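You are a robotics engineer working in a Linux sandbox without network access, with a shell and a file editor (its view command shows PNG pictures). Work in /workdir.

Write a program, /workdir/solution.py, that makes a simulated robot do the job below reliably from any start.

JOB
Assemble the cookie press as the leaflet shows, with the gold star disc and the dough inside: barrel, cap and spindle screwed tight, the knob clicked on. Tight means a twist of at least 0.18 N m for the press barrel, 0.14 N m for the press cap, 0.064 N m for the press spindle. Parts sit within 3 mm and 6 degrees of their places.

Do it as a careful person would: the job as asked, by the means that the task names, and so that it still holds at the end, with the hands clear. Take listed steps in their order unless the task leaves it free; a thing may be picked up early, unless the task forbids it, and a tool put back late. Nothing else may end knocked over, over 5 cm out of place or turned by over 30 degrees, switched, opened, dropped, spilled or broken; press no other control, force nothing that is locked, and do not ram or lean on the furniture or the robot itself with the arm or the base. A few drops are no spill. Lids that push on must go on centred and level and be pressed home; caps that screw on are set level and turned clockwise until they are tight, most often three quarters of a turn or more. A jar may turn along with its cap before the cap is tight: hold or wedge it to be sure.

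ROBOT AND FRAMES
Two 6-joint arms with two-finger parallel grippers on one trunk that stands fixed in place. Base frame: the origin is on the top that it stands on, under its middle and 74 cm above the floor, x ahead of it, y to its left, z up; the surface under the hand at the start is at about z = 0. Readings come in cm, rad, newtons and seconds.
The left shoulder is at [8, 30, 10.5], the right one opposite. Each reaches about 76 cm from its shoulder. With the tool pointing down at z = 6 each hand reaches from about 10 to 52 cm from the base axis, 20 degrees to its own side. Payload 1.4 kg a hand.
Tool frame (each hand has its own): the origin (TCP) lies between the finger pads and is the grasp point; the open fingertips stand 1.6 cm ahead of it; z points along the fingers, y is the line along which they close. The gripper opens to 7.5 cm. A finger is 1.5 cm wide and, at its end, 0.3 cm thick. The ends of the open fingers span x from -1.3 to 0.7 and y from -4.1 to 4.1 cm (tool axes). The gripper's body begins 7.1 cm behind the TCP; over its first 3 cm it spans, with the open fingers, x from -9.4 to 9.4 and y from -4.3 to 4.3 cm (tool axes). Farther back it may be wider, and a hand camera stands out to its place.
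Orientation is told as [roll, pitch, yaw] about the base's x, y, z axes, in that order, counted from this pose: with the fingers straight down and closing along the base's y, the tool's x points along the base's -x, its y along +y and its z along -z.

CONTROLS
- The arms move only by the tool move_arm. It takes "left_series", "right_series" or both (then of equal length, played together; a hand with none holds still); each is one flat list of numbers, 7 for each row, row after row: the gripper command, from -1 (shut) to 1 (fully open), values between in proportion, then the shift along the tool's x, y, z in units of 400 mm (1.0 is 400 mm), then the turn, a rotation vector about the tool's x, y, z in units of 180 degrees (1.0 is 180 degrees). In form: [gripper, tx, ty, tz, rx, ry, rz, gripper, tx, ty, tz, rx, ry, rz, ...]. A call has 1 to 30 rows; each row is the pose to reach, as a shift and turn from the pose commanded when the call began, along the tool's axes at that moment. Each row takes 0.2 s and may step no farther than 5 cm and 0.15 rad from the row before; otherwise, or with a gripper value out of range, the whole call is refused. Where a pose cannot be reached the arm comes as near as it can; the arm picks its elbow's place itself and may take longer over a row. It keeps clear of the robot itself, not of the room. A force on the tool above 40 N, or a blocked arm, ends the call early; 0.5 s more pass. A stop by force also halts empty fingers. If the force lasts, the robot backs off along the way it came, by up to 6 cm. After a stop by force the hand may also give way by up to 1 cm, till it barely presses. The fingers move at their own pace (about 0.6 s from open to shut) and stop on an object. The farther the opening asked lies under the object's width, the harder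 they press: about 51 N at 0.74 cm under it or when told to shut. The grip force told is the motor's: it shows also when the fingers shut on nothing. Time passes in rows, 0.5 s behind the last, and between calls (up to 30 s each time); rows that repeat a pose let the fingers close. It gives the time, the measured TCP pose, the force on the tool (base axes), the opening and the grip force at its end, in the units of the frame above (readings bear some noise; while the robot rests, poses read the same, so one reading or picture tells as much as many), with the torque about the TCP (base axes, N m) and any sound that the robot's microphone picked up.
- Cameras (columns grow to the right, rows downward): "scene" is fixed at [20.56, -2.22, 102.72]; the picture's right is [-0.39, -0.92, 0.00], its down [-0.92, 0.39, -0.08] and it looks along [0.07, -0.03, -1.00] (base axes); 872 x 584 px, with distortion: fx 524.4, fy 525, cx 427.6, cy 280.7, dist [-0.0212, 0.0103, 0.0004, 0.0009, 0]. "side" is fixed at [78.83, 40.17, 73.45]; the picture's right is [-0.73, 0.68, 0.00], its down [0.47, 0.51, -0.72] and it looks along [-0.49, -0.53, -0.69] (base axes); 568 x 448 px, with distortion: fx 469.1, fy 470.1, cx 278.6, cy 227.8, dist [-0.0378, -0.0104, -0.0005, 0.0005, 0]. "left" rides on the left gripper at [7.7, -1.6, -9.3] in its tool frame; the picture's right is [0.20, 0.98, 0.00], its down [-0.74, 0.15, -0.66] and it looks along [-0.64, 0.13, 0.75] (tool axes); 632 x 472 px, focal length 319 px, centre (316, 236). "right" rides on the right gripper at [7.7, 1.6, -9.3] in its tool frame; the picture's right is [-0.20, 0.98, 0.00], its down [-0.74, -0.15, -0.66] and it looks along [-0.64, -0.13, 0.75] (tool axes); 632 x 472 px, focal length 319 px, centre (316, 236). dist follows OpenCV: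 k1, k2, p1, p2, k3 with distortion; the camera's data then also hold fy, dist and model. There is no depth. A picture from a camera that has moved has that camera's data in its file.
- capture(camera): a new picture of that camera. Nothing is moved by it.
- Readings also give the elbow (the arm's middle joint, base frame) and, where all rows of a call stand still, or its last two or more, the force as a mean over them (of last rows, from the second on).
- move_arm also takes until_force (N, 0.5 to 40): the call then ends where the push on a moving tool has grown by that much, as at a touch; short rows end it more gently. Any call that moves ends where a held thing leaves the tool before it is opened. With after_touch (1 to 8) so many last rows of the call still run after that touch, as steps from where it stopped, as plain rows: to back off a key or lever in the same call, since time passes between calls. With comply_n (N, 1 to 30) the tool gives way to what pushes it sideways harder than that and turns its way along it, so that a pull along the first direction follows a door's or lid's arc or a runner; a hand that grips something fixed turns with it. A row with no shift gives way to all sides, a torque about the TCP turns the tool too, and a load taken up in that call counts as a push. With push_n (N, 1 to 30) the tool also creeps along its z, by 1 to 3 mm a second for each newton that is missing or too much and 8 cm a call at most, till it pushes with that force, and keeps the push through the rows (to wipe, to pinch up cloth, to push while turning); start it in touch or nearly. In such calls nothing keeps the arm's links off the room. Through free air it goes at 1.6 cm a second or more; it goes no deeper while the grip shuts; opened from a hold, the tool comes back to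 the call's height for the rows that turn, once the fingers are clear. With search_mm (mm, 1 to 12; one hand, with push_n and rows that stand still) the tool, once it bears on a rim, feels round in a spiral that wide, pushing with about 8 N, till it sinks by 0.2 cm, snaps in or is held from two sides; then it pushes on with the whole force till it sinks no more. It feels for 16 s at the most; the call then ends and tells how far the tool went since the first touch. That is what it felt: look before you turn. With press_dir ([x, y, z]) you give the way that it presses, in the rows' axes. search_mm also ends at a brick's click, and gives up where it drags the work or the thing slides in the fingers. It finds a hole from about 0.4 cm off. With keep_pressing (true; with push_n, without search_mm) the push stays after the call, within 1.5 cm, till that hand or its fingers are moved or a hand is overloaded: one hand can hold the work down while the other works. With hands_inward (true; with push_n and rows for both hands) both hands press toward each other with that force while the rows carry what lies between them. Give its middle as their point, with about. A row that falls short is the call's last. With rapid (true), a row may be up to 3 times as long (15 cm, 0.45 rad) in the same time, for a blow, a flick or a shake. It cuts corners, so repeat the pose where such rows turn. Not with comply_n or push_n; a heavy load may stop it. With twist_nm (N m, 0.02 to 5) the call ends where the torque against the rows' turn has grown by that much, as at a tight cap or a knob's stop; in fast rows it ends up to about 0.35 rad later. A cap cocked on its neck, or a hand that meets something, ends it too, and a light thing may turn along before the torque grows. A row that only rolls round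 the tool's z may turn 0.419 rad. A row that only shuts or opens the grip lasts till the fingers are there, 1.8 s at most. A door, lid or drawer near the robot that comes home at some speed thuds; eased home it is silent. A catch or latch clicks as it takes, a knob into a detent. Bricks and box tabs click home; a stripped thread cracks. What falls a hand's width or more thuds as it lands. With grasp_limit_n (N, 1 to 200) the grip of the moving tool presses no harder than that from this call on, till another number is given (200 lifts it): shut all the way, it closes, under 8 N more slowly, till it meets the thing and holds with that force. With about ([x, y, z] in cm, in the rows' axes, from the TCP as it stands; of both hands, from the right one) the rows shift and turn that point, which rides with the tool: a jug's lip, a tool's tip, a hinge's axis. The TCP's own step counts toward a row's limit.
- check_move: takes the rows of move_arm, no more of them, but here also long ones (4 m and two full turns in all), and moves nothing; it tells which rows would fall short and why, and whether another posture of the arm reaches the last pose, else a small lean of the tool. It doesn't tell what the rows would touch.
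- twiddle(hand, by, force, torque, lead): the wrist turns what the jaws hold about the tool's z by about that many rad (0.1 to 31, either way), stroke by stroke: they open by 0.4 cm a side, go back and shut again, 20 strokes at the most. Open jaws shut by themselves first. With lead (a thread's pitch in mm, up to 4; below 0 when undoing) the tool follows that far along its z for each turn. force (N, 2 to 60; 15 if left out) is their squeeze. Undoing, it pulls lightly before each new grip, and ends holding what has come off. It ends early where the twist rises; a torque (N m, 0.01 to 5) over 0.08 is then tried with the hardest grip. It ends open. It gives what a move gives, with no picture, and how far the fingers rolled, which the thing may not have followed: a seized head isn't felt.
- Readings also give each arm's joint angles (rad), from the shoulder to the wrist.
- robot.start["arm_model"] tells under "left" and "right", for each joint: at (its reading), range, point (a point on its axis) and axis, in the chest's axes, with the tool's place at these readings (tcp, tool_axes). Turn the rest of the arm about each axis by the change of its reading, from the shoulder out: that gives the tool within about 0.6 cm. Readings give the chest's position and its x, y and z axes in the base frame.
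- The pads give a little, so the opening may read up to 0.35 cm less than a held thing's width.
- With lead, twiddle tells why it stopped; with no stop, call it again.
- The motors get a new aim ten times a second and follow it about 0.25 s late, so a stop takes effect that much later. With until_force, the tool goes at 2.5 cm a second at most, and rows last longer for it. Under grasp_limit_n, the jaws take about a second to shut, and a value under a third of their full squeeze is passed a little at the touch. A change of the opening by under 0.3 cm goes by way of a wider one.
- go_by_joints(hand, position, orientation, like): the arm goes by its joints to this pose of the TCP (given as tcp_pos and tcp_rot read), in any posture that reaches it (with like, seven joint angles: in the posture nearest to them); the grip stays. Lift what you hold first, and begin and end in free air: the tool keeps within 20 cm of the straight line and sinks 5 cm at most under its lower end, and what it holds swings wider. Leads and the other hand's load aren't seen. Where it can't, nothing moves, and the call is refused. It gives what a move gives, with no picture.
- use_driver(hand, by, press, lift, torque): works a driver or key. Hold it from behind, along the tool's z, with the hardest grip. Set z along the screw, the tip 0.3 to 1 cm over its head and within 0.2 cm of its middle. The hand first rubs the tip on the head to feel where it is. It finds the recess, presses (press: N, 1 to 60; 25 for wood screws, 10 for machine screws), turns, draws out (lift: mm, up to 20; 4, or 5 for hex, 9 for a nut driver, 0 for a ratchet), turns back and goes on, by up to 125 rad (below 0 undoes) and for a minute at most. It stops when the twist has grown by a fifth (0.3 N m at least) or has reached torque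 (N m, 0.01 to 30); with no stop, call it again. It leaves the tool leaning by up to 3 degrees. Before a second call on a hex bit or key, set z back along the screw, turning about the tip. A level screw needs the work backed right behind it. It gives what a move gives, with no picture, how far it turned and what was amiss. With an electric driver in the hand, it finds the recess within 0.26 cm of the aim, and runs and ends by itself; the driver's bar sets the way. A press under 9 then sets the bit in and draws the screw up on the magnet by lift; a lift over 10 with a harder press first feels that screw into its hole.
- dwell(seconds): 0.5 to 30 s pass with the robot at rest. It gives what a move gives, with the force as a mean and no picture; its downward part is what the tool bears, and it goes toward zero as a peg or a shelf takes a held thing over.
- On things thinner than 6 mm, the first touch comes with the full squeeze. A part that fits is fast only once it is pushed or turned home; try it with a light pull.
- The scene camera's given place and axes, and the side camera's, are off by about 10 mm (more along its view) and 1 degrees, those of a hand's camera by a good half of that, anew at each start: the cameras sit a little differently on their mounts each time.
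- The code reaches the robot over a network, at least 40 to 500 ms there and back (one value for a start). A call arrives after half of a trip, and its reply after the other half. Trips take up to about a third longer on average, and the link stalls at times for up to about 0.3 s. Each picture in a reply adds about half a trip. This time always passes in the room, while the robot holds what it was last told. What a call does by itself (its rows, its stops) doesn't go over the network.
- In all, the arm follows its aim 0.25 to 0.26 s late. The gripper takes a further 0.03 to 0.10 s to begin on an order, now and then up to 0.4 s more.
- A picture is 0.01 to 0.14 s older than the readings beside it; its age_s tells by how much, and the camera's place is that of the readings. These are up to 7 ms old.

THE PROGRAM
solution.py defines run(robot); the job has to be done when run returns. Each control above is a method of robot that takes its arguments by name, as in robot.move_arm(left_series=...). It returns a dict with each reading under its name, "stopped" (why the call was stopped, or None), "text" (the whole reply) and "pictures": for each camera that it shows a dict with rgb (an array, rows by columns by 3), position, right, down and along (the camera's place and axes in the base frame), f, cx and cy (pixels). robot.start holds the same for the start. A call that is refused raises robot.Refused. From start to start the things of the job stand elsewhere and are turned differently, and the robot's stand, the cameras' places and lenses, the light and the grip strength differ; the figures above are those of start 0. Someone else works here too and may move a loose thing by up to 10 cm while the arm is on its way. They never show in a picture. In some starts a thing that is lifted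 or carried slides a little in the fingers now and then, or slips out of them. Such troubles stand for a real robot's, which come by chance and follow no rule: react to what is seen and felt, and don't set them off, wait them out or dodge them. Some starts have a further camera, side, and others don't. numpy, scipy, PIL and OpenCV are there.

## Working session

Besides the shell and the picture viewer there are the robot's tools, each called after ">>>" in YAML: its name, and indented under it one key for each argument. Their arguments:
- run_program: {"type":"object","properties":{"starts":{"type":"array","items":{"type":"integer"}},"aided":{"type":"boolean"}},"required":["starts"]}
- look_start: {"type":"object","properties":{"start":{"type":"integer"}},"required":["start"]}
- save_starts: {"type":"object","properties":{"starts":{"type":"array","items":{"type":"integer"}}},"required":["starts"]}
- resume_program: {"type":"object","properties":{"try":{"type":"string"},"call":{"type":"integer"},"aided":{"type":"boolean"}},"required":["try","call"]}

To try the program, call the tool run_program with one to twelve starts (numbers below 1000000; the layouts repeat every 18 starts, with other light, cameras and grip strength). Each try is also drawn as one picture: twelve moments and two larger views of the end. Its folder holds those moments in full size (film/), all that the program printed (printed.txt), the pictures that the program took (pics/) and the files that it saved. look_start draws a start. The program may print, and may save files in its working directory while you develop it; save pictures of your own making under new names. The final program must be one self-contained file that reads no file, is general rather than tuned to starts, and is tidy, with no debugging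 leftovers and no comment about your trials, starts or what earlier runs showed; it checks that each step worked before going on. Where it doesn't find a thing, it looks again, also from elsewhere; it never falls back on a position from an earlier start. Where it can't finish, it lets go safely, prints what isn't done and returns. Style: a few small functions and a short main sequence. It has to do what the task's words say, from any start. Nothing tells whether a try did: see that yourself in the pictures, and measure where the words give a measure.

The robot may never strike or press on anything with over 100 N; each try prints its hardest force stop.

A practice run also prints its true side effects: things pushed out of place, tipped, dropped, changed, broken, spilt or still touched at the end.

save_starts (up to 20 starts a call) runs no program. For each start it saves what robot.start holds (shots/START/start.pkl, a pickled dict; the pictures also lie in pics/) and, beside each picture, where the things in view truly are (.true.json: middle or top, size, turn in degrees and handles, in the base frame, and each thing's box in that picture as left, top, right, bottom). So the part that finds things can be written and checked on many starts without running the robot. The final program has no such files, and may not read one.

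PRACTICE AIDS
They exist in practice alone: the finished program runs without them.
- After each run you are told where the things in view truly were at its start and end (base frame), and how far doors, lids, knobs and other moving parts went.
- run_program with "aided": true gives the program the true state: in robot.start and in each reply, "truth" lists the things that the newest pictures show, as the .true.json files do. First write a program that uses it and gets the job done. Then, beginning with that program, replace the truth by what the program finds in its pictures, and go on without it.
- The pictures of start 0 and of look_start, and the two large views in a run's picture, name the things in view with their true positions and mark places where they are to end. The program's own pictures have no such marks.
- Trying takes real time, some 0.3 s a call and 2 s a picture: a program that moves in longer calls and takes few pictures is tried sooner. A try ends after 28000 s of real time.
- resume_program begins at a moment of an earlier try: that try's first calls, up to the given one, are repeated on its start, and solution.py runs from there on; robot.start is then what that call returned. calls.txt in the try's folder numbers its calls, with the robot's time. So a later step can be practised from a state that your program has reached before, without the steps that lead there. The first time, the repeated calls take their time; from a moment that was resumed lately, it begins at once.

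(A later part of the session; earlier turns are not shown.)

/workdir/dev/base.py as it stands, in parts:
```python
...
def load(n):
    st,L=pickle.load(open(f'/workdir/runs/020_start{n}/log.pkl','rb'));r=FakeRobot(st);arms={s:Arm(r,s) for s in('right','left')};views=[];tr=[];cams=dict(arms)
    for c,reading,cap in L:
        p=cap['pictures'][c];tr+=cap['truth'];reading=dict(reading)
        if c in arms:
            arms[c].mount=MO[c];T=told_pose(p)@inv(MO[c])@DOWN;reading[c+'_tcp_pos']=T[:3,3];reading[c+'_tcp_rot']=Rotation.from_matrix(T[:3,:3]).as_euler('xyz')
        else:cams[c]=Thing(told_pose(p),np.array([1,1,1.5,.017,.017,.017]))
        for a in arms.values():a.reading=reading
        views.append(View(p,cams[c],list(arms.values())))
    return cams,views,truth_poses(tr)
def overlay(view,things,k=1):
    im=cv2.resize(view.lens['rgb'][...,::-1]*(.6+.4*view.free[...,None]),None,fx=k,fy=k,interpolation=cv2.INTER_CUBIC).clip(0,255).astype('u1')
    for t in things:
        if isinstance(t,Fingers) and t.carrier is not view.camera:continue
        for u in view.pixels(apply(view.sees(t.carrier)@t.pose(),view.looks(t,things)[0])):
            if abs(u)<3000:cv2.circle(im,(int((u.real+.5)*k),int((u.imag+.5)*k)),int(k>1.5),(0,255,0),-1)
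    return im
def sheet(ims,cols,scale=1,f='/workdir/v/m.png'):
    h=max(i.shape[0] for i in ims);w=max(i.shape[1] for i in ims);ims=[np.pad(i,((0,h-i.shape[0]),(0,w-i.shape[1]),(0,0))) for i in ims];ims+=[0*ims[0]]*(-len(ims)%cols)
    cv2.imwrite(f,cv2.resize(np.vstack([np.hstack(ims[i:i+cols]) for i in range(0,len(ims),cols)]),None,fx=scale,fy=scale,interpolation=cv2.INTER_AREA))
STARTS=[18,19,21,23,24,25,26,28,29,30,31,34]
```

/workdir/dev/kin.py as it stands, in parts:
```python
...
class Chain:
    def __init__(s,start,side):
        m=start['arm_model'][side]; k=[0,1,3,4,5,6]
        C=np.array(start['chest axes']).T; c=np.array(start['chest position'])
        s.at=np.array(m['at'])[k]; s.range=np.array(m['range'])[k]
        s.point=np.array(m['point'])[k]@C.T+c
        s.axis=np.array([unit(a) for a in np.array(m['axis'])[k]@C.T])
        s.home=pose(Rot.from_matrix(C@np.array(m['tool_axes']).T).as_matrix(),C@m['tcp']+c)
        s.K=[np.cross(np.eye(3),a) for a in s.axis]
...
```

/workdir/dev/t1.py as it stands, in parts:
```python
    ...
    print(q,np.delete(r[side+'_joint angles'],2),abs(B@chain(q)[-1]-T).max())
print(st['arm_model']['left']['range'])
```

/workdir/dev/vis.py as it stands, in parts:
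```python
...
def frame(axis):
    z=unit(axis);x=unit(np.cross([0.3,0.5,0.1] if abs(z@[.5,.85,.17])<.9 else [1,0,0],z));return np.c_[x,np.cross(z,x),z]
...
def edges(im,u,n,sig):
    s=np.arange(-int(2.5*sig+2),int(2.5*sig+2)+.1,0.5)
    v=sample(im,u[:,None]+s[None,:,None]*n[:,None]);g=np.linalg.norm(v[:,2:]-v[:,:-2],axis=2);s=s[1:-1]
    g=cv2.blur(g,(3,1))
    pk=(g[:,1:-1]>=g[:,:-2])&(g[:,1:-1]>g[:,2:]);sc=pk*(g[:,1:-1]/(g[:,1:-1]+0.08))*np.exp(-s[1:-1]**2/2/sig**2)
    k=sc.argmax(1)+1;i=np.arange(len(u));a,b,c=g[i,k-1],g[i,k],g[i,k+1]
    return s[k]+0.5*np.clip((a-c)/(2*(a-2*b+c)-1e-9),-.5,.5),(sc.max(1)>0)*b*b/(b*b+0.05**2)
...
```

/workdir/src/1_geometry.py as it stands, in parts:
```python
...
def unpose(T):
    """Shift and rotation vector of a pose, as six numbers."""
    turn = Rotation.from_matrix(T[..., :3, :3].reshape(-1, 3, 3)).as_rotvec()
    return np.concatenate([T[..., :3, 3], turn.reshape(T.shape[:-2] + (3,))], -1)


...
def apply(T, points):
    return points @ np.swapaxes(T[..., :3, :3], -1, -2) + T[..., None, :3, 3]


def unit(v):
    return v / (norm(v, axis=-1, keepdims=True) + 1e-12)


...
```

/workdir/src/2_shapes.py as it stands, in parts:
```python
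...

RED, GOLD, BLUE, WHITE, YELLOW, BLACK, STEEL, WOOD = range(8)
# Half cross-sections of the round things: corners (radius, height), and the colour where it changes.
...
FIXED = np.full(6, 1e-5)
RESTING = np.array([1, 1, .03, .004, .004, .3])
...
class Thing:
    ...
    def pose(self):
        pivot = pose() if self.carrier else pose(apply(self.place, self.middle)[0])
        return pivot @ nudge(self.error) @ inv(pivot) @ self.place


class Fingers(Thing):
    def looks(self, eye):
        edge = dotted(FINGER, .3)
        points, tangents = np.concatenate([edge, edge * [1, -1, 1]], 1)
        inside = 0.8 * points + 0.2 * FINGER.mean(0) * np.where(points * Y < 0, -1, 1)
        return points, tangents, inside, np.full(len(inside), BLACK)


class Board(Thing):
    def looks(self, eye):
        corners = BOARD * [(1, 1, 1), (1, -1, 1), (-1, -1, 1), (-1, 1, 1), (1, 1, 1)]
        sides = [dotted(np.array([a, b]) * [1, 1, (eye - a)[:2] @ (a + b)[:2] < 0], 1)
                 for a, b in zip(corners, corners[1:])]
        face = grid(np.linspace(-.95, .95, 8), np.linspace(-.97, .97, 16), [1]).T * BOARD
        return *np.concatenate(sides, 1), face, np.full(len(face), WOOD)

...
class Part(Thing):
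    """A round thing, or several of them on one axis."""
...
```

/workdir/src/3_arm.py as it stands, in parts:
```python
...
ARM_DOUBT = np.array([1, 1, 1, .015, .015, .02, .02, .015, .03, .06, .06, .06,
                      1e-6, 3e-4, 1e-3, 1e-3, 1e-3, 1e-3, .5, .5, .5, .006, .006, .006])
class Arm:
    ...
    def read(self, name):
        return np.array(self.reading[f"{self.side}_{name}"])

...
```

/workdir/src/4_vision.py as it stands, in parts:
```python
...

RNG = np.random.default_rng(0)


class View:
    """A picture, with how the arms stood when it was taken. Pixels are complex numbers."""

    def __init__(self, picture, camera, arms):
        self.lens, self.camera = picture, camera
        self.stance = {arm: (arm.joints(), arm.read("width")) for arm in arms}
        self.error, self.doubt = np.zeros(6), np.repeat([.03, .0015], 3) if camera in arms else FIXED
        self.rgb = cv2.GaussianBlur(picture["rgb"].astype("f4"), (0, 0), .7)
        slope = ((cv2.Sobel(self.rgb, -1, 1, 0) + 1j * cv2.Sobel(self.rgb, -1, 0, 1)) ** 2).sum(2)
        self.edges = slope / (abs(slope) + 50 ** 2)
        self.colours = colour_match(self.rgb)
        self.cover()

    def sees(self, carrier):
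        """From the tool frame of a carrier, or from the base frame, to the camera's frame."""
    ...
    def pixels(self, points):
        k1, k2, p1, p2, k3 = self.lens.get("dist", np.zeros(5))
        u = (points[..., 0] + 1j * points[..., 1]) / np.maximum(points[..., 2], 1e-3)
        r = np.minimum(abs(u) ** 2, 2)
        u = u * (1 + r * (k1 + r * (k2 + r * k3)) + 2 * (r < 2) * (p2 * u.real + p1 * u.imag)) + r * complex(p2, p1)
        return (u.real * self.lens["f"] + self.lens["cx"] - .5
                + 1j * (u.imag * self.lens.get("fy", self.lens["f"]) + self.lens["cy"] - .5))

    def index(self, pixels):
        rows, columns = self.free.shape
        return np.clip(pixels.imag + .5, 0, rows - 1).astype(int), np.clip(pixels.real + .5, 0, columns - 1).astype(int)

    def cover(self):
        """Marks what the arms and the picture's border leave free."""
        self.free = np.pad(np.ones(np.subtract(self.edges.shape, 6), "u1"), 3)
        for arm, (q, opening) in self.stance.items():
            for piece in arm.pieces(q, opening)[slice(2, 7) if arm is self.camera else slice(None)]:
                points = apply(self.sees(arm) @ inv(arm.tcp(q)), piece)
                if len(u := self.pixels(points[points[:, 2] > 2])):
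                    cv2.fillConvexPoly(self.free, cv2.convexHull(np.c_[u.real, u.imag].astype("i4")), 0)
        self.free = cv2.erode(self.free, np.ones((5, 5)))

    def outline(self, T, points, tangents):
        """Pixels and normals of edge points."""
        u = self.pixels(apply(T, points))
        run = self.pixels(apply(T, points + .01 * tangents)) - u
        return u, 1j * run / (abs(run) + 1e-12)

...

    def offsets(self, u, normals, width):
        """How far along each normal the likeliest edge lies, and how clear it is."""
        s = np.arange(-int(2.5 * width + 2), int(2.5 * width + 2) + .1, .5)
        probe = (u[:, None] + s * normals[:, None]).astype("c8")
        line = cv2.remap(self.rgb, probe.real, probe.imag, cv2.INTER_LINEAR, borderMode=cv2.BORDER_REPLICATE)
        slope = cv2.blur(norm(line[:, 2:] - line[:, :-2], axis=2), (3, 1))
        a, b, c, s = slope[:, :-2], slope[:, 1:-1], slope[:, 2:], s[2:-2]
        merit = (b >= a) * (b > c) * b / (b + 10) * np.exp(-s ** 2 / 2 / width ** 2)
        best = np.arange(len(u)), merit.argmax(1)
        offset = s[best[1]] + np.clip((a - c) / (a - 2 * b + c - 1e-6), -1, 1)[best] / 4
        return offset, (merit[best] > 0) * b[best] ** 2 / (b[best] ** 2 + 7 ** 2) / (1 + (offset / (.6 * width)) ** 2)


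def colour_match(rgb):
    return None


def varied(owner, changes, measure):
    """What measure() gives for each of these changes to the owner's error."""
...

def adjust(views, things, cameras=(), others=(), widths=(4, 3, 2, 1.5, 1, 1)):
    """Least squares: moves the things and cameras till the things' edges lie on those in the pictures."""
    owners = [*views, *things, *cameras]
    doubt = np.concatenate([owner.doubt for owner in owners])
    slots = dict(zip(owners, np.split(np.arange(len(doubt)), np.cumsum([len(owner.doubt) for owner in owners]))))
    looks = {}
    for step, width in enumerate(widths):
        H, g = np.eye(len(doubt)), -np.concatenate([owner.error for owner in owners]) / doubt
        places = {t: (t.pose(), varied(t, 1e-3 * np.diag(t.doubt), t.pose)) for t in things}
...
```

View /workdir/v/m.png

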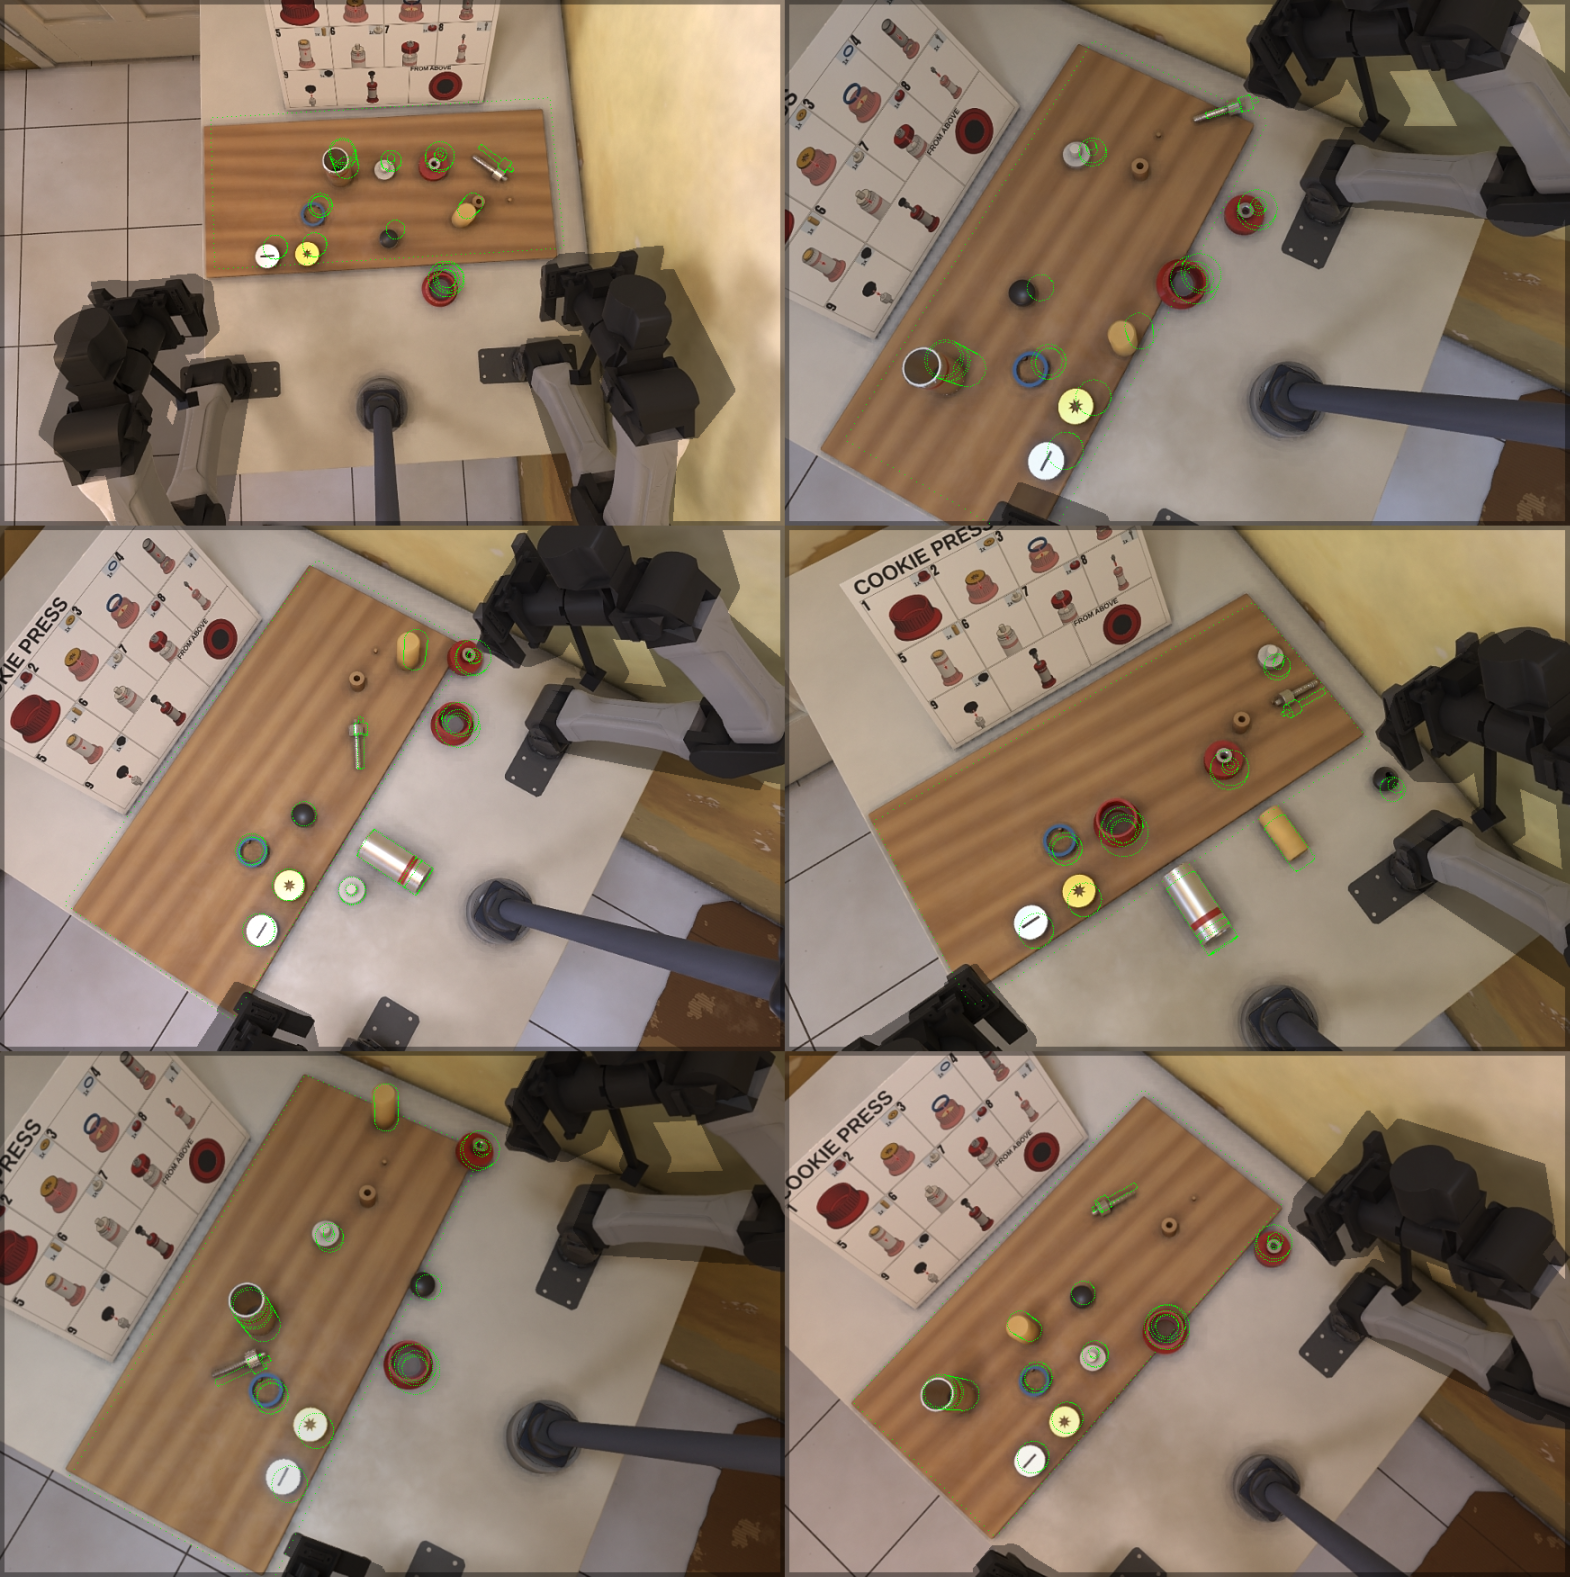

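```bash
cd /workdir && python3 - <<'E'
import re
s=open('src/4_vision.py').read()
s=s.replace('''        slope = ((cv2.Sobel(self.rgb, -1, 1, 0) + 1j * cv2.Sobel(self.rgb, -1, 0, 1)) ** 2).sum(2)
        self.edges = slope / (abs(slope) + 50 ** 2)
        self.colours = colour_match(self.rgb)
        self.cover()
''','''        self.layers = {}
        self.cover()
''')
s=s.replace("np.subtract(self.edges.shape, 6)","np.subtract(self.rgb.shape[:2], 6)")
s=s.replace('''    def offsets(self''','''    def layer(self, blur):
        """For each pixel: the edge there (at twice its angle, to lose its sign) and its likeness to each colour."""
        if not self.layers:
            slope = ((cv2.Sobel(self.rgb, -1, 1, 0) + 1j * cv2.Sobel(self.rgb, -1, 0, 1)) ** 2).sum(2)
            edge = slope / (abs(slope) + 50 ** 2)
            tint = np.log((self.rgb + 3) / self.camera.wood) @ TINT_AXES
            likeness = [np.exp(-(((tint - mean) / width) ** 2).sum(2) / 2) - .5 for mean, width in TINTS]
            self.layers[0] = np.dstack([*likeness, 0 * edge.real, edge.real, edge.imag]).astype("f4")
        if blur not in self.layers:
            self.layers[blur] = cv2.GaussianBlur(self.layers[0], (0, 0), blur)
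        return self.layers[blur]

    def match(self, edge, normals, face, colours, blur=0, masked=True):
        """How well the picture bears out these edge and face pixels: about 1 at best, 0 by chance."""
        layer, edge, face = self.layer(blur), self.index(edge), self.index(face)
        lines = (layer[(*edge, -2)] * (normals ** 2).real + layer[(*edge, -1)] * (normals ** 2).imag) * (1 + blur / 3)
        return sum((merit * (self.free[at] if masked else 1)).sum(-1) / (merit.shape[-1] + 1)
                   for merit, at in ((lines, edge), (layer[(*face, colours)], face)))

    def merit(self, thing, others=(), T=None, blur=0, count=400):
        """The match of a thing where it is, or at each of the poses T in the camera's frame."""
        here = self.sees(thing.carrier) @ thing.pose()
        points, tangents, face, colours = (a[::len(a) // count + 1] for a in self.looks(thing, others))
        edge, face = (self.pixels(apply(here if T is None else T, a)) for a in (points, face))
        return self.match(edge, self.outline(here, points, tangents)[1], face, colours, blur, type(thing) is not Fingers)

    def offsets(self''')
s=s.replace('''def colour_match(rgb):
    return None


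''','')
s=s.replace('''RNG = np.random.default_rng(0)
''','''RNG = np.random.default_rng(0)
# Mean and width of each colour's brightness, redness and yellowness, as logarithms against the board's wood.
TINT_AXES = np.array([(.5, 1, 0), (.5, -1, 1), (0, 0, -1)], "f4")
TINTS = np.array([[(-.5, .6, -.35), (.5, .3, .3)], [(.6, -.2, 0), (.4, .2, .5)], [(-.3, -.55, -.7), (.5, .25, .25)],
                  [(.4, -.25, -.4), (.4, .12, .15)], [(.2, -.03, .2), (.3, .1, .15)],
                  [(-1.2, -.2, -.35), (.6, .25, .25)], [(0, 0, 0), (.3, .1, .12)]], "f4")
''')
s=s.replace('''def adjust(''','''def search(views, things, owner, spread, others=()):
    """Tries changes to the owner's error at random, ever finer, and keeps the one at which the things match best."""
    start, best = owner.error, np.zeros((1, len(spread)))
    for scale in 1.3 * .6 ** np.arange(12):
        tries = np.r_[best, RNG.choice(best, 400 if len(best) > 1 else 1500)]
        tries[len(best):] += scale * RNG.normal(size=tries[len(best):].shape)
        seen = {(v, t): varied(owner, (tries - best[0]) @ spread, lambda: v.sees(t.carrier) @ t.pose())
                for v in views for t in things}
        sweep = np.median([unit(apply(T, t.middle)).std(0).max() * v.lens["f"] for (v, t), T in seen.items()])
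        blur = 2 ** int(np.log2(np.clip(sweep / 2, 1, 8)))
        merit = sum(v.merit(t, others, T, blur, 70) for (v, t), T in seen.items()) - .003 * (tries ** 2).sum(1)
        best = tries[np.argsort(-merit)[:8]]
        owner.error = start + best[0] @ spread
        if sweep < 2.5:
            break


def adjust(''')
open('src/4_vision.py','w').write(s)
s=open('src/2_shapes.py').read()
s=s.replace("BLACK, STEEL, WOOD = range(8)","BLACK, WOOD, STEEL = range(8)")
open('src/2_shapes.py','w').write(s)
s=open('dev/base.py').read()
s=s.replace("        views.append(View(","        cams[c].wood=np.array([150,110,75],'f4')\n        views.append(View(")
open('dev/base.py','w').write(s)
E
cd dev && cat > t7.py <<'E'
from base import *
from multiprocessing import Pool
# truth-placed things, cameras calibrated by search+adjust; saves calibration + colour statistics
def samples(v,t,things):
    _,_,F,c=v.looks(t,things);i=v.index(v.pixels(apply(v.sees(t.carrier)@t.pose(),F)));ok=v.free[i]>0
    return v.rgb[i][ok],c[ok]
def one(n):
    cams,views,tp=load(n);t0=time.time()
    things=[Board(T,RESTING*.05) if k=='board' else Part(k,T,RESTING*.05) for k,T in tp.items()];board=[t for t in things if isinstance(t,Board)][0]
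    S={};ims=[]
    for name,cam in cams.items():
        vs=[v for v in views if v.camera is cam];cam.spread=np.diag(cam.doubt);extra=[]
        cam.wood=np.median(np.vstack([samples(v,board,things)[0] for v in vs]),0)
        if isinstance(cam,Arm):
            extra=[Fingers(pose(),FIXED,cam)];search(vs[:3],extra,cam,cam.spread[18:]);adjust(vs[:3],extra,[cam])
        for i,v in enumerate(vs):
            search([v],things,cam,cam.spread);adjust(vs[:i+1],things+extra,[cam],widths=(4,2,1) if i else (4,4,3,2,1,1))
        for v in vs:
            for t in things:
                rgb,c=samples(v,t,things)
                for k in set(c):S.setdefault((getattr(t,'name','board'),int(k)),[]).append((name,np.log((rgb[c==k]+3)/cam.wood)@TINT_AXES))
        print(n,name,cam.wood,np.array([np.mean([m for t in things if abs(m:=v.merit(t,things))>1e-3]) for v in vs]),round(time.time()-t0),flush=True)
        for v in vs:v.layers={}
    pickle.dump(({k:(c.error,c.wood) for k,c in cams.items()},S),open(f'/tmp/cal{n}.pkl','wb'))
with Pool(2) as p:p.map(one,STARTS,1)
E
timeout 570 python3 t7.py
```

```text
19 right [139.94 100.12  70.15] [0.63 0.58 0.41 0.57 0.34 0.59 0.66 0.33] 22
18 right [141.09  97.49  62.08] [0.59 0.74 0.6  0.49 0.49 0.66 0.72 0.48] 26
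19 left [127.7   88.27  58.65] [0.52 0.66 0.75 0.59 0.41 0.6  0.58 0.54] 46
19 scene [125.81  97.57  69.15] [0.96] 48
19 side [136.09  94.54  64.7 ] [0.7] 50
18 left [135.68  92.91  58.42] [0.62 0.87 0.67 0.6  0.53 0.61 0.6  0.65] 51
18 scene [148.11 105.04  67.4 ] [1.01] 53
18 side [121.01  85.05  54.62] [0.76] 55
21 right [168.53 129.52  95.27] [0.51 0.59 0.37 0.58 0.42 0.76 0.61 0.56] 23
23 right [150.97 109.89  73.28] [0.57 0.55 0.45 0.57 0.44 0.83 0.67 0.42] 24
21 left [148.58 110.72  78.11] [0.63 0.75 0.73 0.58 0.4  0.48 0.54 0.45] 46
21 scene [160.04 122.28  91.4 ] [0.97] 48
21 side [137.76 103.57  73.56] [0.78] 50
23 left [130.29  93.44  59.17] [0.61 0.7  0.63 0.54 0.53 0.56 0.61 0.5 ] 49
23 scene [135.96 100.32  65.7 ] [0.97] 52
23 side [123.92  88.71  55.38] [0.77] 54
24 right [173.19 132.91  91.15] [0.54 0.59 0.74 0.6  0.53 0.72 0.48 0.58] 23
25 right [138.8  100.51  69.79] [0.58 0.76 0.59 0.52 0.57 0.64 0.64 0.62] 23
24 left [147.65 109.22  74.65] [0.58 0.63 0.65 0.55 0.46 0.51 0.53 0.56] 45
24 scene [134.72 104.21  76.53] [0.87] 47
24 side [140.56 105.35  71.88] [0.66] 49
25 left [168.84 120.58  86.09] [0.62 0.7  0.7  0.59 0.54 0.73 0.59 0.6 ] 46
25 scene [141.85 102.03  70.83] [0.99] 48
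25 side [161.71 119.5   81.43] [0.71] 51
26 right [174.08 129.13  88.37] [0.45 0.55 0.5  0.36 0.47 0.54 0.49 0.47] 22
28 right [169.32 130.43  98.78] [0.65 0.74 0.4  0.52 0.55 0.68 0.63 0.52] 23
26 left [164.8  127.91  84.37] [0.55 0.4  0.43 0.48 0.37 0.62 0.57 0.54] 44
26 scene [186.96 146.26 101.87] [0.99] 47
26 side [165.66 122.93  82.57] [0.69] 49
28 left [143.53 106.91  75.17] [0.69 0.74 0.78 0.43 0.44 0.48 0.49 0.5 ] 43
28 scene [152.29 119.    86.54] [0.92] 46
28 side [137.   102.03  70.98] [0.67] 48
29 right [145.75 107.12  73.81] [0.65 0.68 0.52 0.49 0.62 0.7  0.65 0.59] 23
30 right [151.11 111.57  77.14] [0.62 0.79 0.67 0.53 0.43 0.75 0.62 0.65] 26
29 left [113.15  81.58  53.23] [0.49 0.65 0.49 0.56 0.46 0.58 0.6  0.57] 47
29 scene [142.02  98.73  68.84] [0.94] 49
29 side [134.35  92.15  62.49] [0.75] 51
30 left [152.58 112.06  73.24] [0.74 0.63 0.69 0.65 0.56 0.7  0.79 0.61] 47
30 scene [166.63 116.51  76.5 ] [1.01] 50
30 side [139.85  98.39  63.11] [0.75] 53
31 right [157.24 119.95  86.08] [0.62 0.46 0.54 0.65 0.47 0.63 0.61 0.56] 23
34 right [150.99 109.13  73.32] [0.67 0.71 0.55 0.54 0.68 0.64 0.65 0.59] 24
31 left [173.41 128.57  89.93] [0.51 0.61 0.62 0.55 0.56 0.75 0.7  0.52] 52
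31 scene [143.41 108.93  78.23] [1.] 55
31 side [149.4  108.19  76.03] [0.7] 57
34 left [146.64 101.71  64.67] [0.62 0.64 0.6  0.46 0.53 0.46 0.56 0.57] 51
34 scene [123.44  87.42  53.69] [0.79] 54
34 side [147.68 103.55  63.82] [0.72] 56
```

```bash
cd /workdir/dev && mkdir -p cal && cp /tmp/cal*.pkl cal/ && cat >> base.py <<'E'
def loadcal(n):
    cams,views,tp=load(n)
    for k,(e,w) in pickle.load(open(f'/workdir/dev/cal/cal{n}.pkl','rb'))[0].items():cams[k].error,cams[k].wood=e,w
    return cams,views,{k:Board(T,RESTING*.05) if k=='board' else Part(k,T,RESTING*.05) for k,T in tp.items()}
E
cat > t8.py <<'E'
from base import *
A={}
for n in STARTS:
    C,S=pickle.load(open(f'cal/cal{n}.pkl','rb'))
    print(n,[np.round(norm(C[s][0]/ARM_DOUBT),1).item() for s in('right','left')],end=' ')
    for k,l in S.items():
        for cam,x in l:A.setdefault((k,cam=='scene'),[]).append(x)
print()
for k in sorted(A):
    x=np.vstack(A[k]);print(k,np.median(x,0),np.percentile(x,10,0),np.percentile(x,90,0))
E=np.array([pickle.load(open(f'cal/cal{n}.pkl','rb'))[0][s][0] for n in STARTS for s in('right','left')])/ARM_DOUBT;print(E.mean(0),E.std(0),sep='\n')
cams,views,th=loadcal(26)
sheet([overlay(v,list(th.values())) for v in views[2:10]+views[11:12]],3,.85)
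E
python3 t8.py
```

```text
18 [4.0, 3.3] 19 [2.9, 3.0] 21 [2.4, 3.0] 23 [2.5, 2.5] 24 [3.3, 3.2] 25 [3.1, 2.6] 26 [3.9, 3.7] 28 [2.4, 3.3] 29 [1.8, 3.7] 30 [3.3, 2.3] 31 [3.3, 2.9] 34 [2.9, 3.0] 
(('barrel', 0), False) [-0.56  0.62 -0.06] [-0.79  0.17 -0.27] [-0.22  0.9   0.16]
(('barrel', 0), True) [-0.35  0.37  0.03] [-0.59  0.16 -0.3 ] [-0.05  0.71  0.22]
(('barrel', 7), False) [-0.15 -0.06 -0.12] [-0.58 -0.21 -0.32] [0.17 0.05 0.08]
(('barrel', 7), True) [-0.21 -0.04 -0.07] [-0.55 -0.22 -0.31] [0.41 0.07 0.12]
(('board', 6), False) [ 0.02 -0.   -0.01] [-0.17 -0.04 -0.08] [0.14 0.03 0.04]
(('board', 6), True) [0.02 0.01 0.  ] [-0.13 -0.03 -0.06] [0.12 0.04 0.06]
(('cap', 0), False) [-0.51  0.71 -0.16] [-0.97  0.17 -0.28] [-0.24  0.92  0.08]
(('cap', 0), True) [-0.45  0.69 -0.22] [-0.71  0.34 -0.3 ] [-0.28  0.84  0.01]
(('cap', 7), False) [-0.34 -0.03 -0.21] [-0.94 -0.21 -0.34] [ 0.18  0.85 -0.07]
(('cap', 7), True) [-0.12 -0.07 -0.25] [-0.97 -0.21 -0.33] [ 0.22  0.82 -0.07]
(('disc', 1), False) [0.18 0.01 0.53] [-0.18 -0.21  0.  ] [0.59 0.09 0.77]
(('disc', 1), True) [ 0.6  -0.25  0.  ] [ 0.14 -0.31 -0.25] [ 0.72 -0.05  0.43]
(('dough', 4), False) [ 0.1  -0.04  0.16] [-0.47 -0.1   0.02] [0.39 0.07 0.38]
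(('dough', 4), True) [ 0.25 -0.05  0.15] [-0.19 -0.09  0.07] [0.41 0.04 0.31]
(('foot', 0), False) [-0.69  0.76 -0.19] [-1.38  0.31 -0.37] [-0.25  1.18  0.08]
(('foot', 0), True) [-0.53  0.59 -0.26] [-0.96  0.21 -0.4 ] [-0.19  0.92 -0.06]
(('knob', 5), False) [-0.88 -0.18 -0.28] [-1.28 -0.25 -0.4 ] [-0.48  0.   -0.03]
(('knob', 5), True) [-0.86 -0.18 -0.27] [-1.05 -0.25 -0.39] [-0.5  -0.07 -0.13]
(('piston', 3), False) [ 0.23 -0.22 -0.31] [-0.4  -0.25 -0.36] [ 0.44 -0.08 -0.14]
(('piston', 3), True) [ 0.3  -0.21 -0.3 ] [-0.03 -0.25 -0.34] [ 0.44 -0.15 -0.23]
(('seal', 2), False) [-0.48 -0.49 -0.68] [-0.9  -0.71 -0.79] [-0.24 -0.21 -0.44]
(('seal', 2), True) [-0.32 -0.47 -0.62] [-0.53 -0.58 -0.71] [-0.25 -0.3  -0.48]
(('slit disc', 3), False) [ 0.18 -0.18 -0.26] [-0.15 -0.26 -0.37] [ 0.52 -0.11 -0.17]
(('slit disc', 3), True) [ 0.61 -0.27 -0.34] [ 0.25 -0.34 -0.42] [ 0.77 -0.21 -0.29]
(('spindle', 7), False) [-0.06 -0.16 -0.23] [-0.53 -0.24 -0.36] [ 0.27 -0.03 -0.05]
(('spindle', 7), True) [-0.01 -0.16 -0.21] [-0.31 -0.25 -0.35] [ 0.4  -0.08 -0.07]
[ 0.22  0.02  0.05 -0.05 -1.2   0.02  0.02  0.27 -0.06  0.09 -0.01  0.17  0.   -0.71 -0.16 -0.02 -0.44 -0.19 -0.25  0.05 -0.06  0.25  0.06  0.17]
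[0.92 0.22 0.18 0.21 0.43 0.14 0.14 0.44 0.28 0.64 0.3  0.75 0.   0.22 0.16 0.23 0.17 0.27 0.8  0.62 1.02 0.83 0.82 0.79]
```

View /workdir/v/m.png

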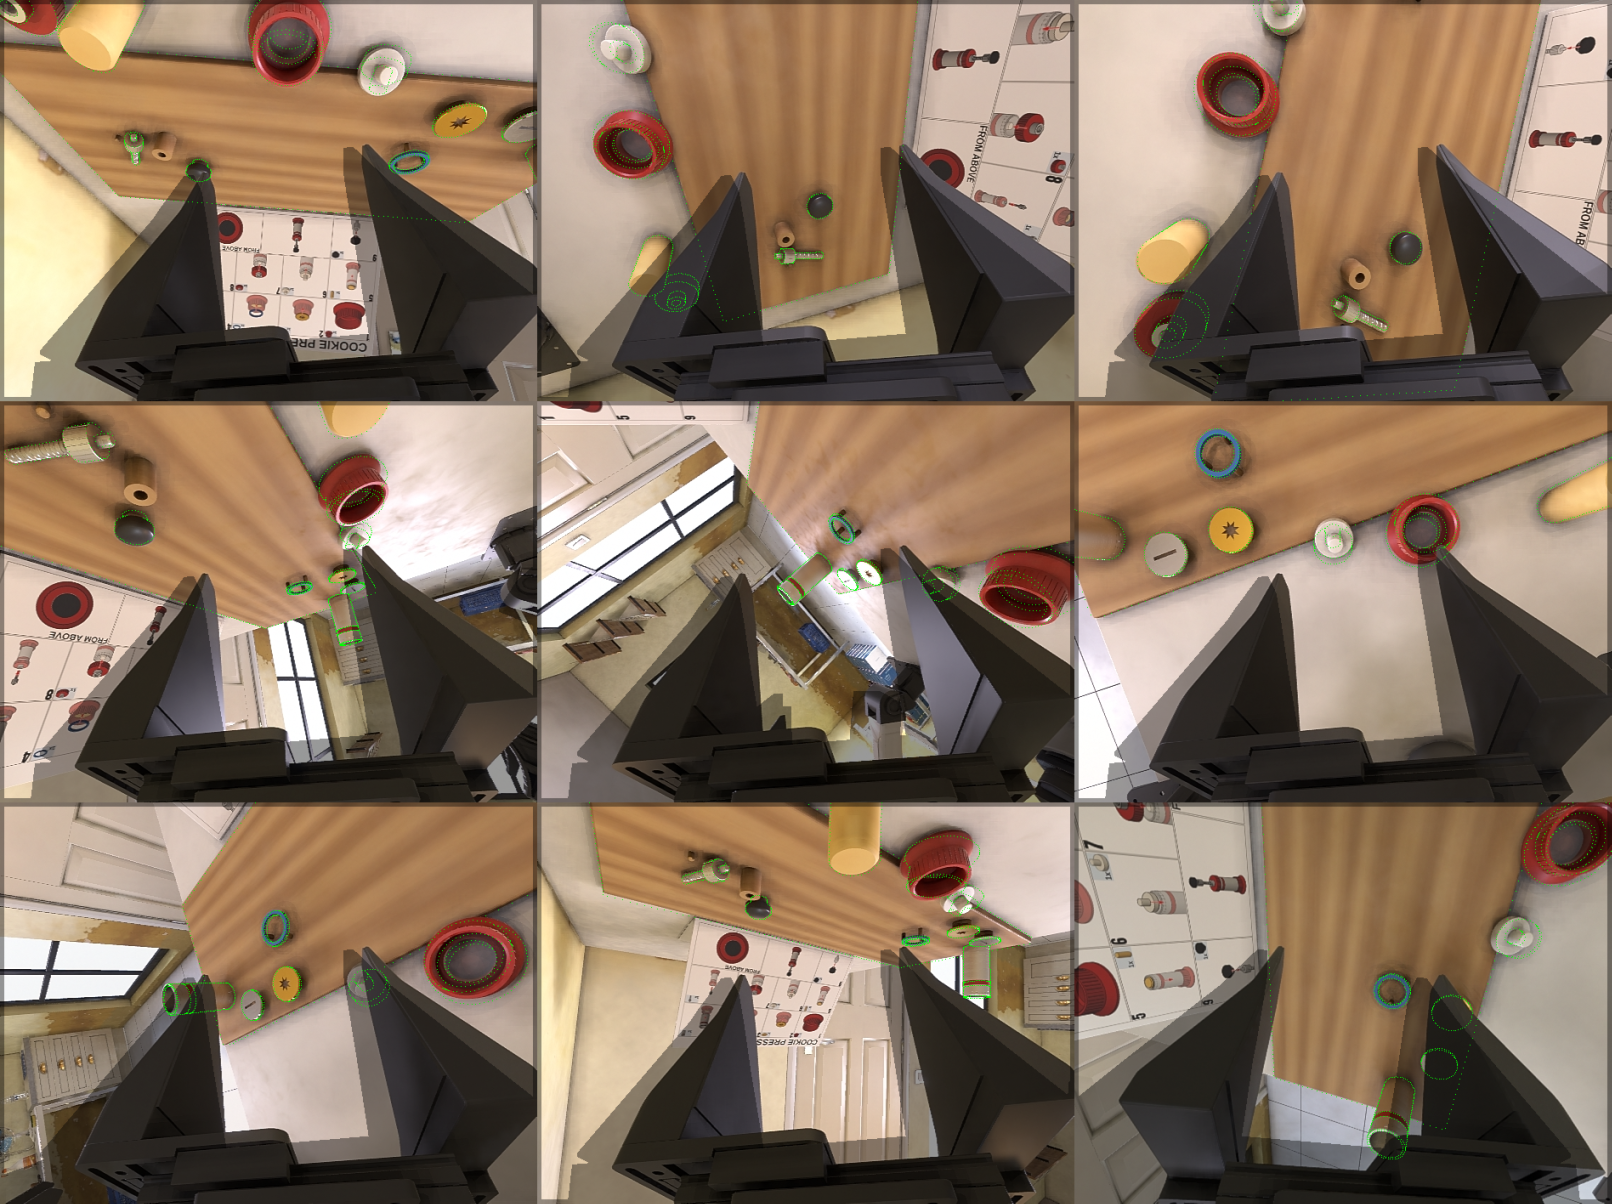

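```bash
cd /workdir/dev && cat >> base.py <<'E'
def crop(v,t,things=(),size=260,dots=True):
    T=v.sees(t.carrier)@t.pose();m=apply(T,t.middle);c=v.pixels(m)[0];r=1.25*t.size*v.lens['f']/m[0,2]*norm(m)/m[0,2];k=size/2/r
    im=cv2.warpAffine(v.lens['rgb'][...,::-1].copy(),np.array([[k,0,size/2-k*c.real],[0,k,size/2-k*c.imag]]),(size,size),flags=cv2.INTER_CUBIC)
    if dots:
        for x in {t,*things}:
            if isinstance(x,Part):
                for u in (v.pixels(apply(v.sees(x.carrier)@x.pose(),v.looks(x,things)[0]))-c)*k:
                    if abs(u)<size:cv2.circle(im,(round(u.real+size/2),round(u.imag+size/2)),1,(0,255,0),-1)
    return im
E
cat > t8.py <<'E'
from base import *
R={}
for n in STARTS:
    cams,views,th=loadcal(n)
    print(n,cams['right'].robot.start['arm_model']['right']['joints'][1]['point'] if 'joints' in cams['right'].robot.start['arm_model']['right'] else '',cams['right'].robot.start['chest position'],cams['right'].error[:3],cams['left'].error[:3],cams['right'].error[3:12]*1000,th['board'].pose()[:2,3],unpose(th['board'].pose())[5].round(3))
    for v in views:
        for k in('knob','spindle','cap','piston'):
            t=th[k];m=apply(v.sees(None)@t.pose(),t.middle);u=v.pixels(m)
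            if m[0,2]>3 and v.free[v.index(u+20*np.array([1,-1,1j,-1j]))].all():R.setdefault(k+('2' if t.pose()[2,2]<-.5 else ''),[]).append((norm(m),crop(v,t)))
ims=[]
for k in('knob','knob2','spindle','cap'):ims+=[x[1] for x in sorted(R[k],key=lambda x:x[0])[:6]];ims+=[ims[0]*0]*(-len(ims)%6)
sheet(ims,6)
E
python3 t8.py
```

```text
18  [0.01, -0.02, 10.51] [ 1.9   0.32 -0.26] [ 1.53  0.29 -0.18] [ -4.68 -13.85  -1.49  -1.5    4.43  -3.07  75.17  10.18 121.  ] [43.  -1.8] 0.0
19  [-0.01, -0.01, 10.5] [-0.59  0.    0.13] [ 0.23 -0.12  0.1 ] [  3.25 -18.97   2.87   2.87  -1.69   1.51 -29.65 -25.9  -51.87] [37.9 -1.6] -0.017
21  [-0.0, 0.0, 10.5] [0.57 0.09 0.07] [-0.44  0.08  0.3 ] [ -2.51 -19.46  -2.61  -2.61   1.26   7.67  14.98  12.01  45.59] [43.  -1.8] 0.0
23  [-0.0, -0.01, 10.5] [ 0.87  0.17 -0.01] [0.02 0.11 0.12] [ -2.25 -11.19  -1.75  -1.76   0.86  -6.27  38.78  -8.61  51.33] [43.  -1.8] 0.0
24  [0.0, 0.02, 10.5] [ 1.52 -0.34 -0.27] [0.54 0.25 0.15] [ -2.49 -17.67  -0.49  -0.48   0.98  -1.43  62.24  14.58  -8.94] [43.  -1.8] 0.0
25  [-0.0, 0.01, 10.49] [-0.97  0.09  0.16] [ 0.53 -0.05  0.08] [  1.56  -9.08   4.45   4.45 -10.93   7.24 -49.78 -25.33  -4.94] [43.  -1.8] 0.0
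26  [-0.0, -0.0, 10.5] [ 1.06 -0.05 -0.09] [-2.03  0.3   0.28] [  3.01 -33.7    3.77   3.76  22.53 -18.89  42.42 -29.71 -38.16] [48.  -1.8] 0.0
28  [-0.0, 0.0, 10.5] [-0.51 -0.27  0.21] [-1.05  0.16  0.34] [ -6.34 -21.09  -3.71  -3.71   4.48   1.99 -27.61  32.91  32.76] [43.  -1.8] 0.0
29  [0.0, 0.02, 10.5] [ 0.71 -0.16 -0.04] [ 1.03 -0.02 -0.13] [ -2.25  -9.35   2.02   2.03  -2.07  -5.2   35.72 -16.62  -5.23] [48.  -1.8] 0.0
30  [0.01, -0.01, 10.5] [ 0.78 -0.72  0.01] [-0.45  0.1   0.19] [  -3.38  -21.28   -5.25   -5.25   -1.87    9.2    16.87   38.67 -100.78] [43.  -1.8] 0.0
31  [0.01, 0.01, 10.5] [-0.    0.17  0.28] [0.43 0.01 0.05] [  1.76 -25.15   0.9    0.9    4.19   6.53 -20.98  -3.79  79.11] [38.  -1.8] 0.0
34  [0.0, -0.01, 10.48] [ 0.55  0.06 -0.2 ] [-0.87  0.01 -0.13] [ -0.67 -26.53   4.12   4.12   7.19  -7.35  13.59 -16.72  44.59] [48.  -1.8] 0.0
```

View /workdir/v/m.png

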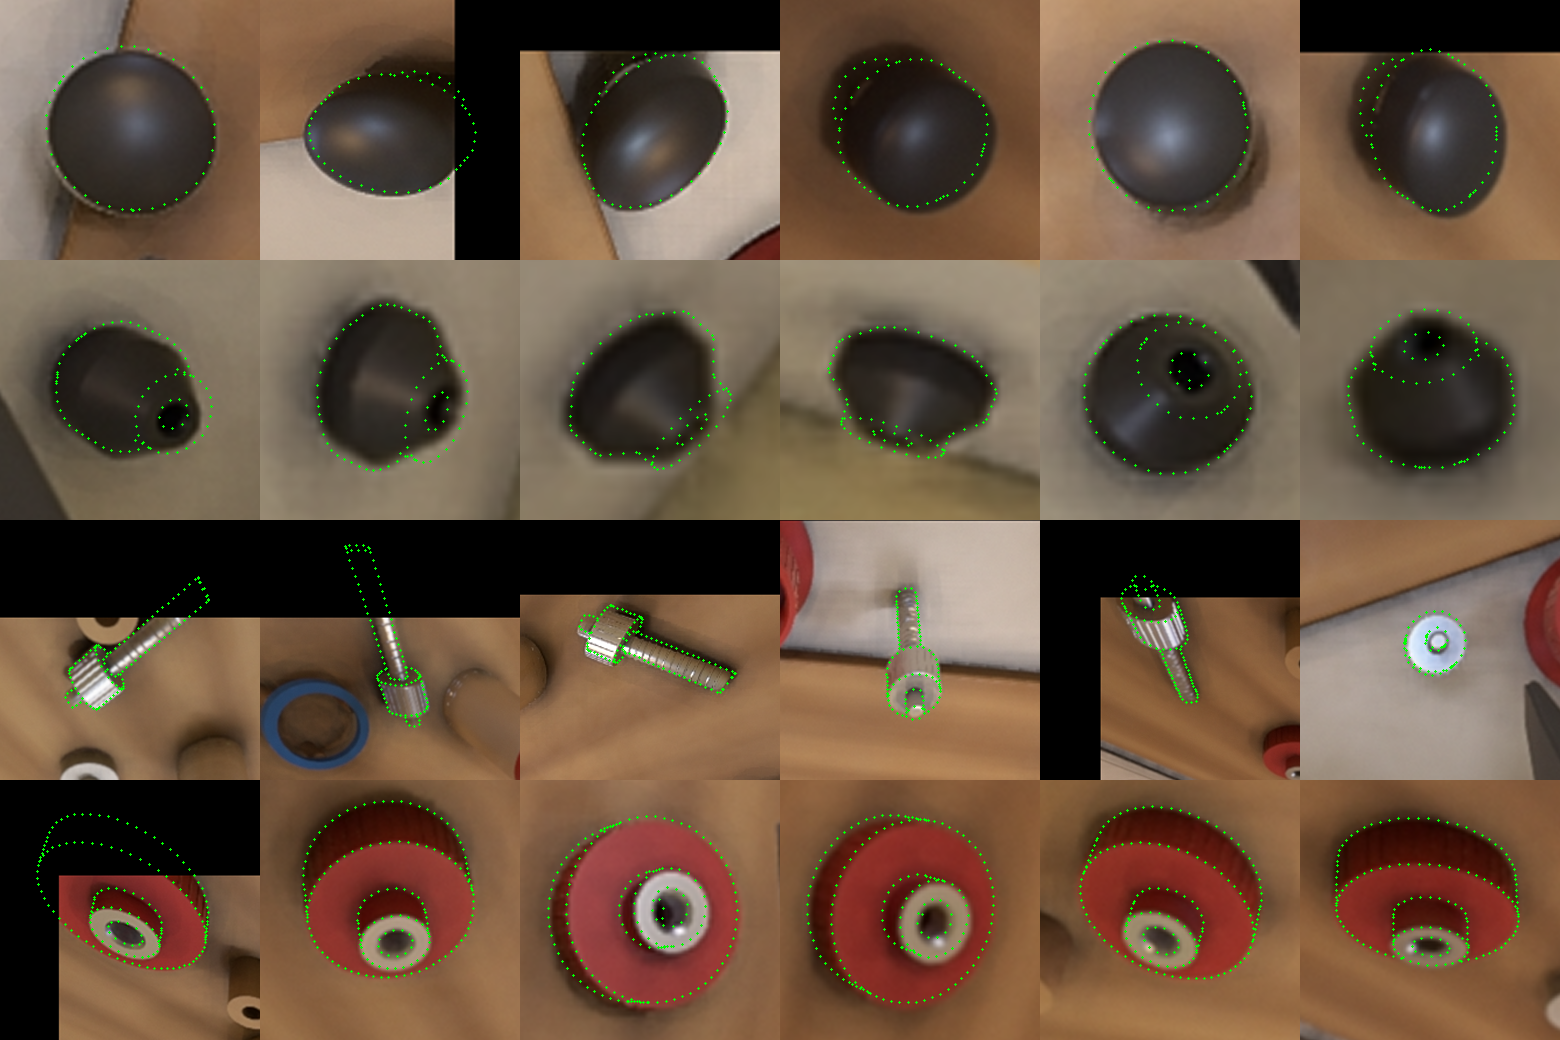

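```bash
cd /workdir/dev && cat > t9.py <<'E'
from base import *
from scipy.optimize import minimize
D={'knob':[],'spindle':[],'piston':[],'cap':[]}
for n in STARTS:
    cams,views,th=loadcal(n)
    for v in views:
        for k in D:
            t=th[k];T=v.sees(None)@t.pose();m=apply(T,t.middle);u=v.pixels(m)
            if m[0,2]>3 and norm(m)<48 and v.free[v.index(u+20*np.array([1,-1,1j,-1j]))].all():D[k].append((v,T,5 if t.pose()[2,2]<-.5 else 1))
P={'knob':(lambda p:[(p[0],0,BLACK),(p[1],0),(p[2],p[3]),(p[4],p[5]),(p[4],p[6]),(p[7],p[8]),(p[9],2.8),(0,2.8),(0,1.2),(p[0],1.2)],[.5,.9,1.05,.6,1.9,1.4,2.1,1.4,2.6,.6]),
'spindle':(lambda p:[(0,0,STEEL),(p[0],0),(p[0],p[1]),(p[2],p[1]),(p[2],p[3]),(p[4],p[3]),(p[4],8.5),(0,8.5)],[.53,5.6,1.15,7.4,.38]),
'piston':(lambda p:[(0,0,WHITE),(p[0],0),(p[0],p[1]),(p[2],p[1]),(p[2],3.1),(0,3.1)],[2.1,1.2,.79]),
'cap':(lambda p:[(2.55,0,RED),(p[0],0),(p[0],p[1]),(p[2],p[1]),(p[2],3,STEEL),(p[3],3),(p[3],1.4,RED),(2.55,1.4)],[2.95,1.8,1.2,.6])}
for k,(f,p) in P.items():
    def sc(p):
        PROFILES[k]=f(p);t=Part(k);tot=0
        for v,T,w in D[k][::1 if k=='knob' else 2]:
            u,nr=v.outline(T,*t.looks(inv(T)[:3,3])[:2]);o,wt=v.offsets(u,nr,1.5);tot+=w*wt.mean()
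        return tot
    p=np.array(p);b=sc(p);b0=b
    for st in(.12,.06,.06,.03,.015):
        for i in range(len(p)):
            for s in(st,-st):
                q=p.copy();q[i]+=s
                if (x:=sc(q))>b:p,b=q,x;break
    print(k,len(D[k]),p,b0,b);PROFILES[k]=f(p)
t=Part('knob');ims=[]
for v,T,w in sorted(D['knob'],key=lambda x:abs(unit(T[:3,3])@T[:3,2])+norm(x[1][:3,3])/60-x[2])[:12]:
    t.put(inv(v.sees(None))@T,FIXED);ims.append((255*(crop(v,t)/255)**.6).astype('u1'))
sheet(ims,6)
E
timeout 570 python3 t9.py
```

```text
knob 94 [0.32 0.75 1.14 0.48 1.84 1.2  2.24 1.58 2.54 0.6 ] 47.403608834178826 52.079402782646085
spindle 61 [0.26 5.61 1.2  7.42 0.32] 11.87757915481775 13.43841422262548
piston 93 [2.08 1.22 0.79] 23.734129625719024 23.85793832816766
cap 34 [2.94 1.82 1.2  0.53] 8.44650611461857 8.538280131043146
```

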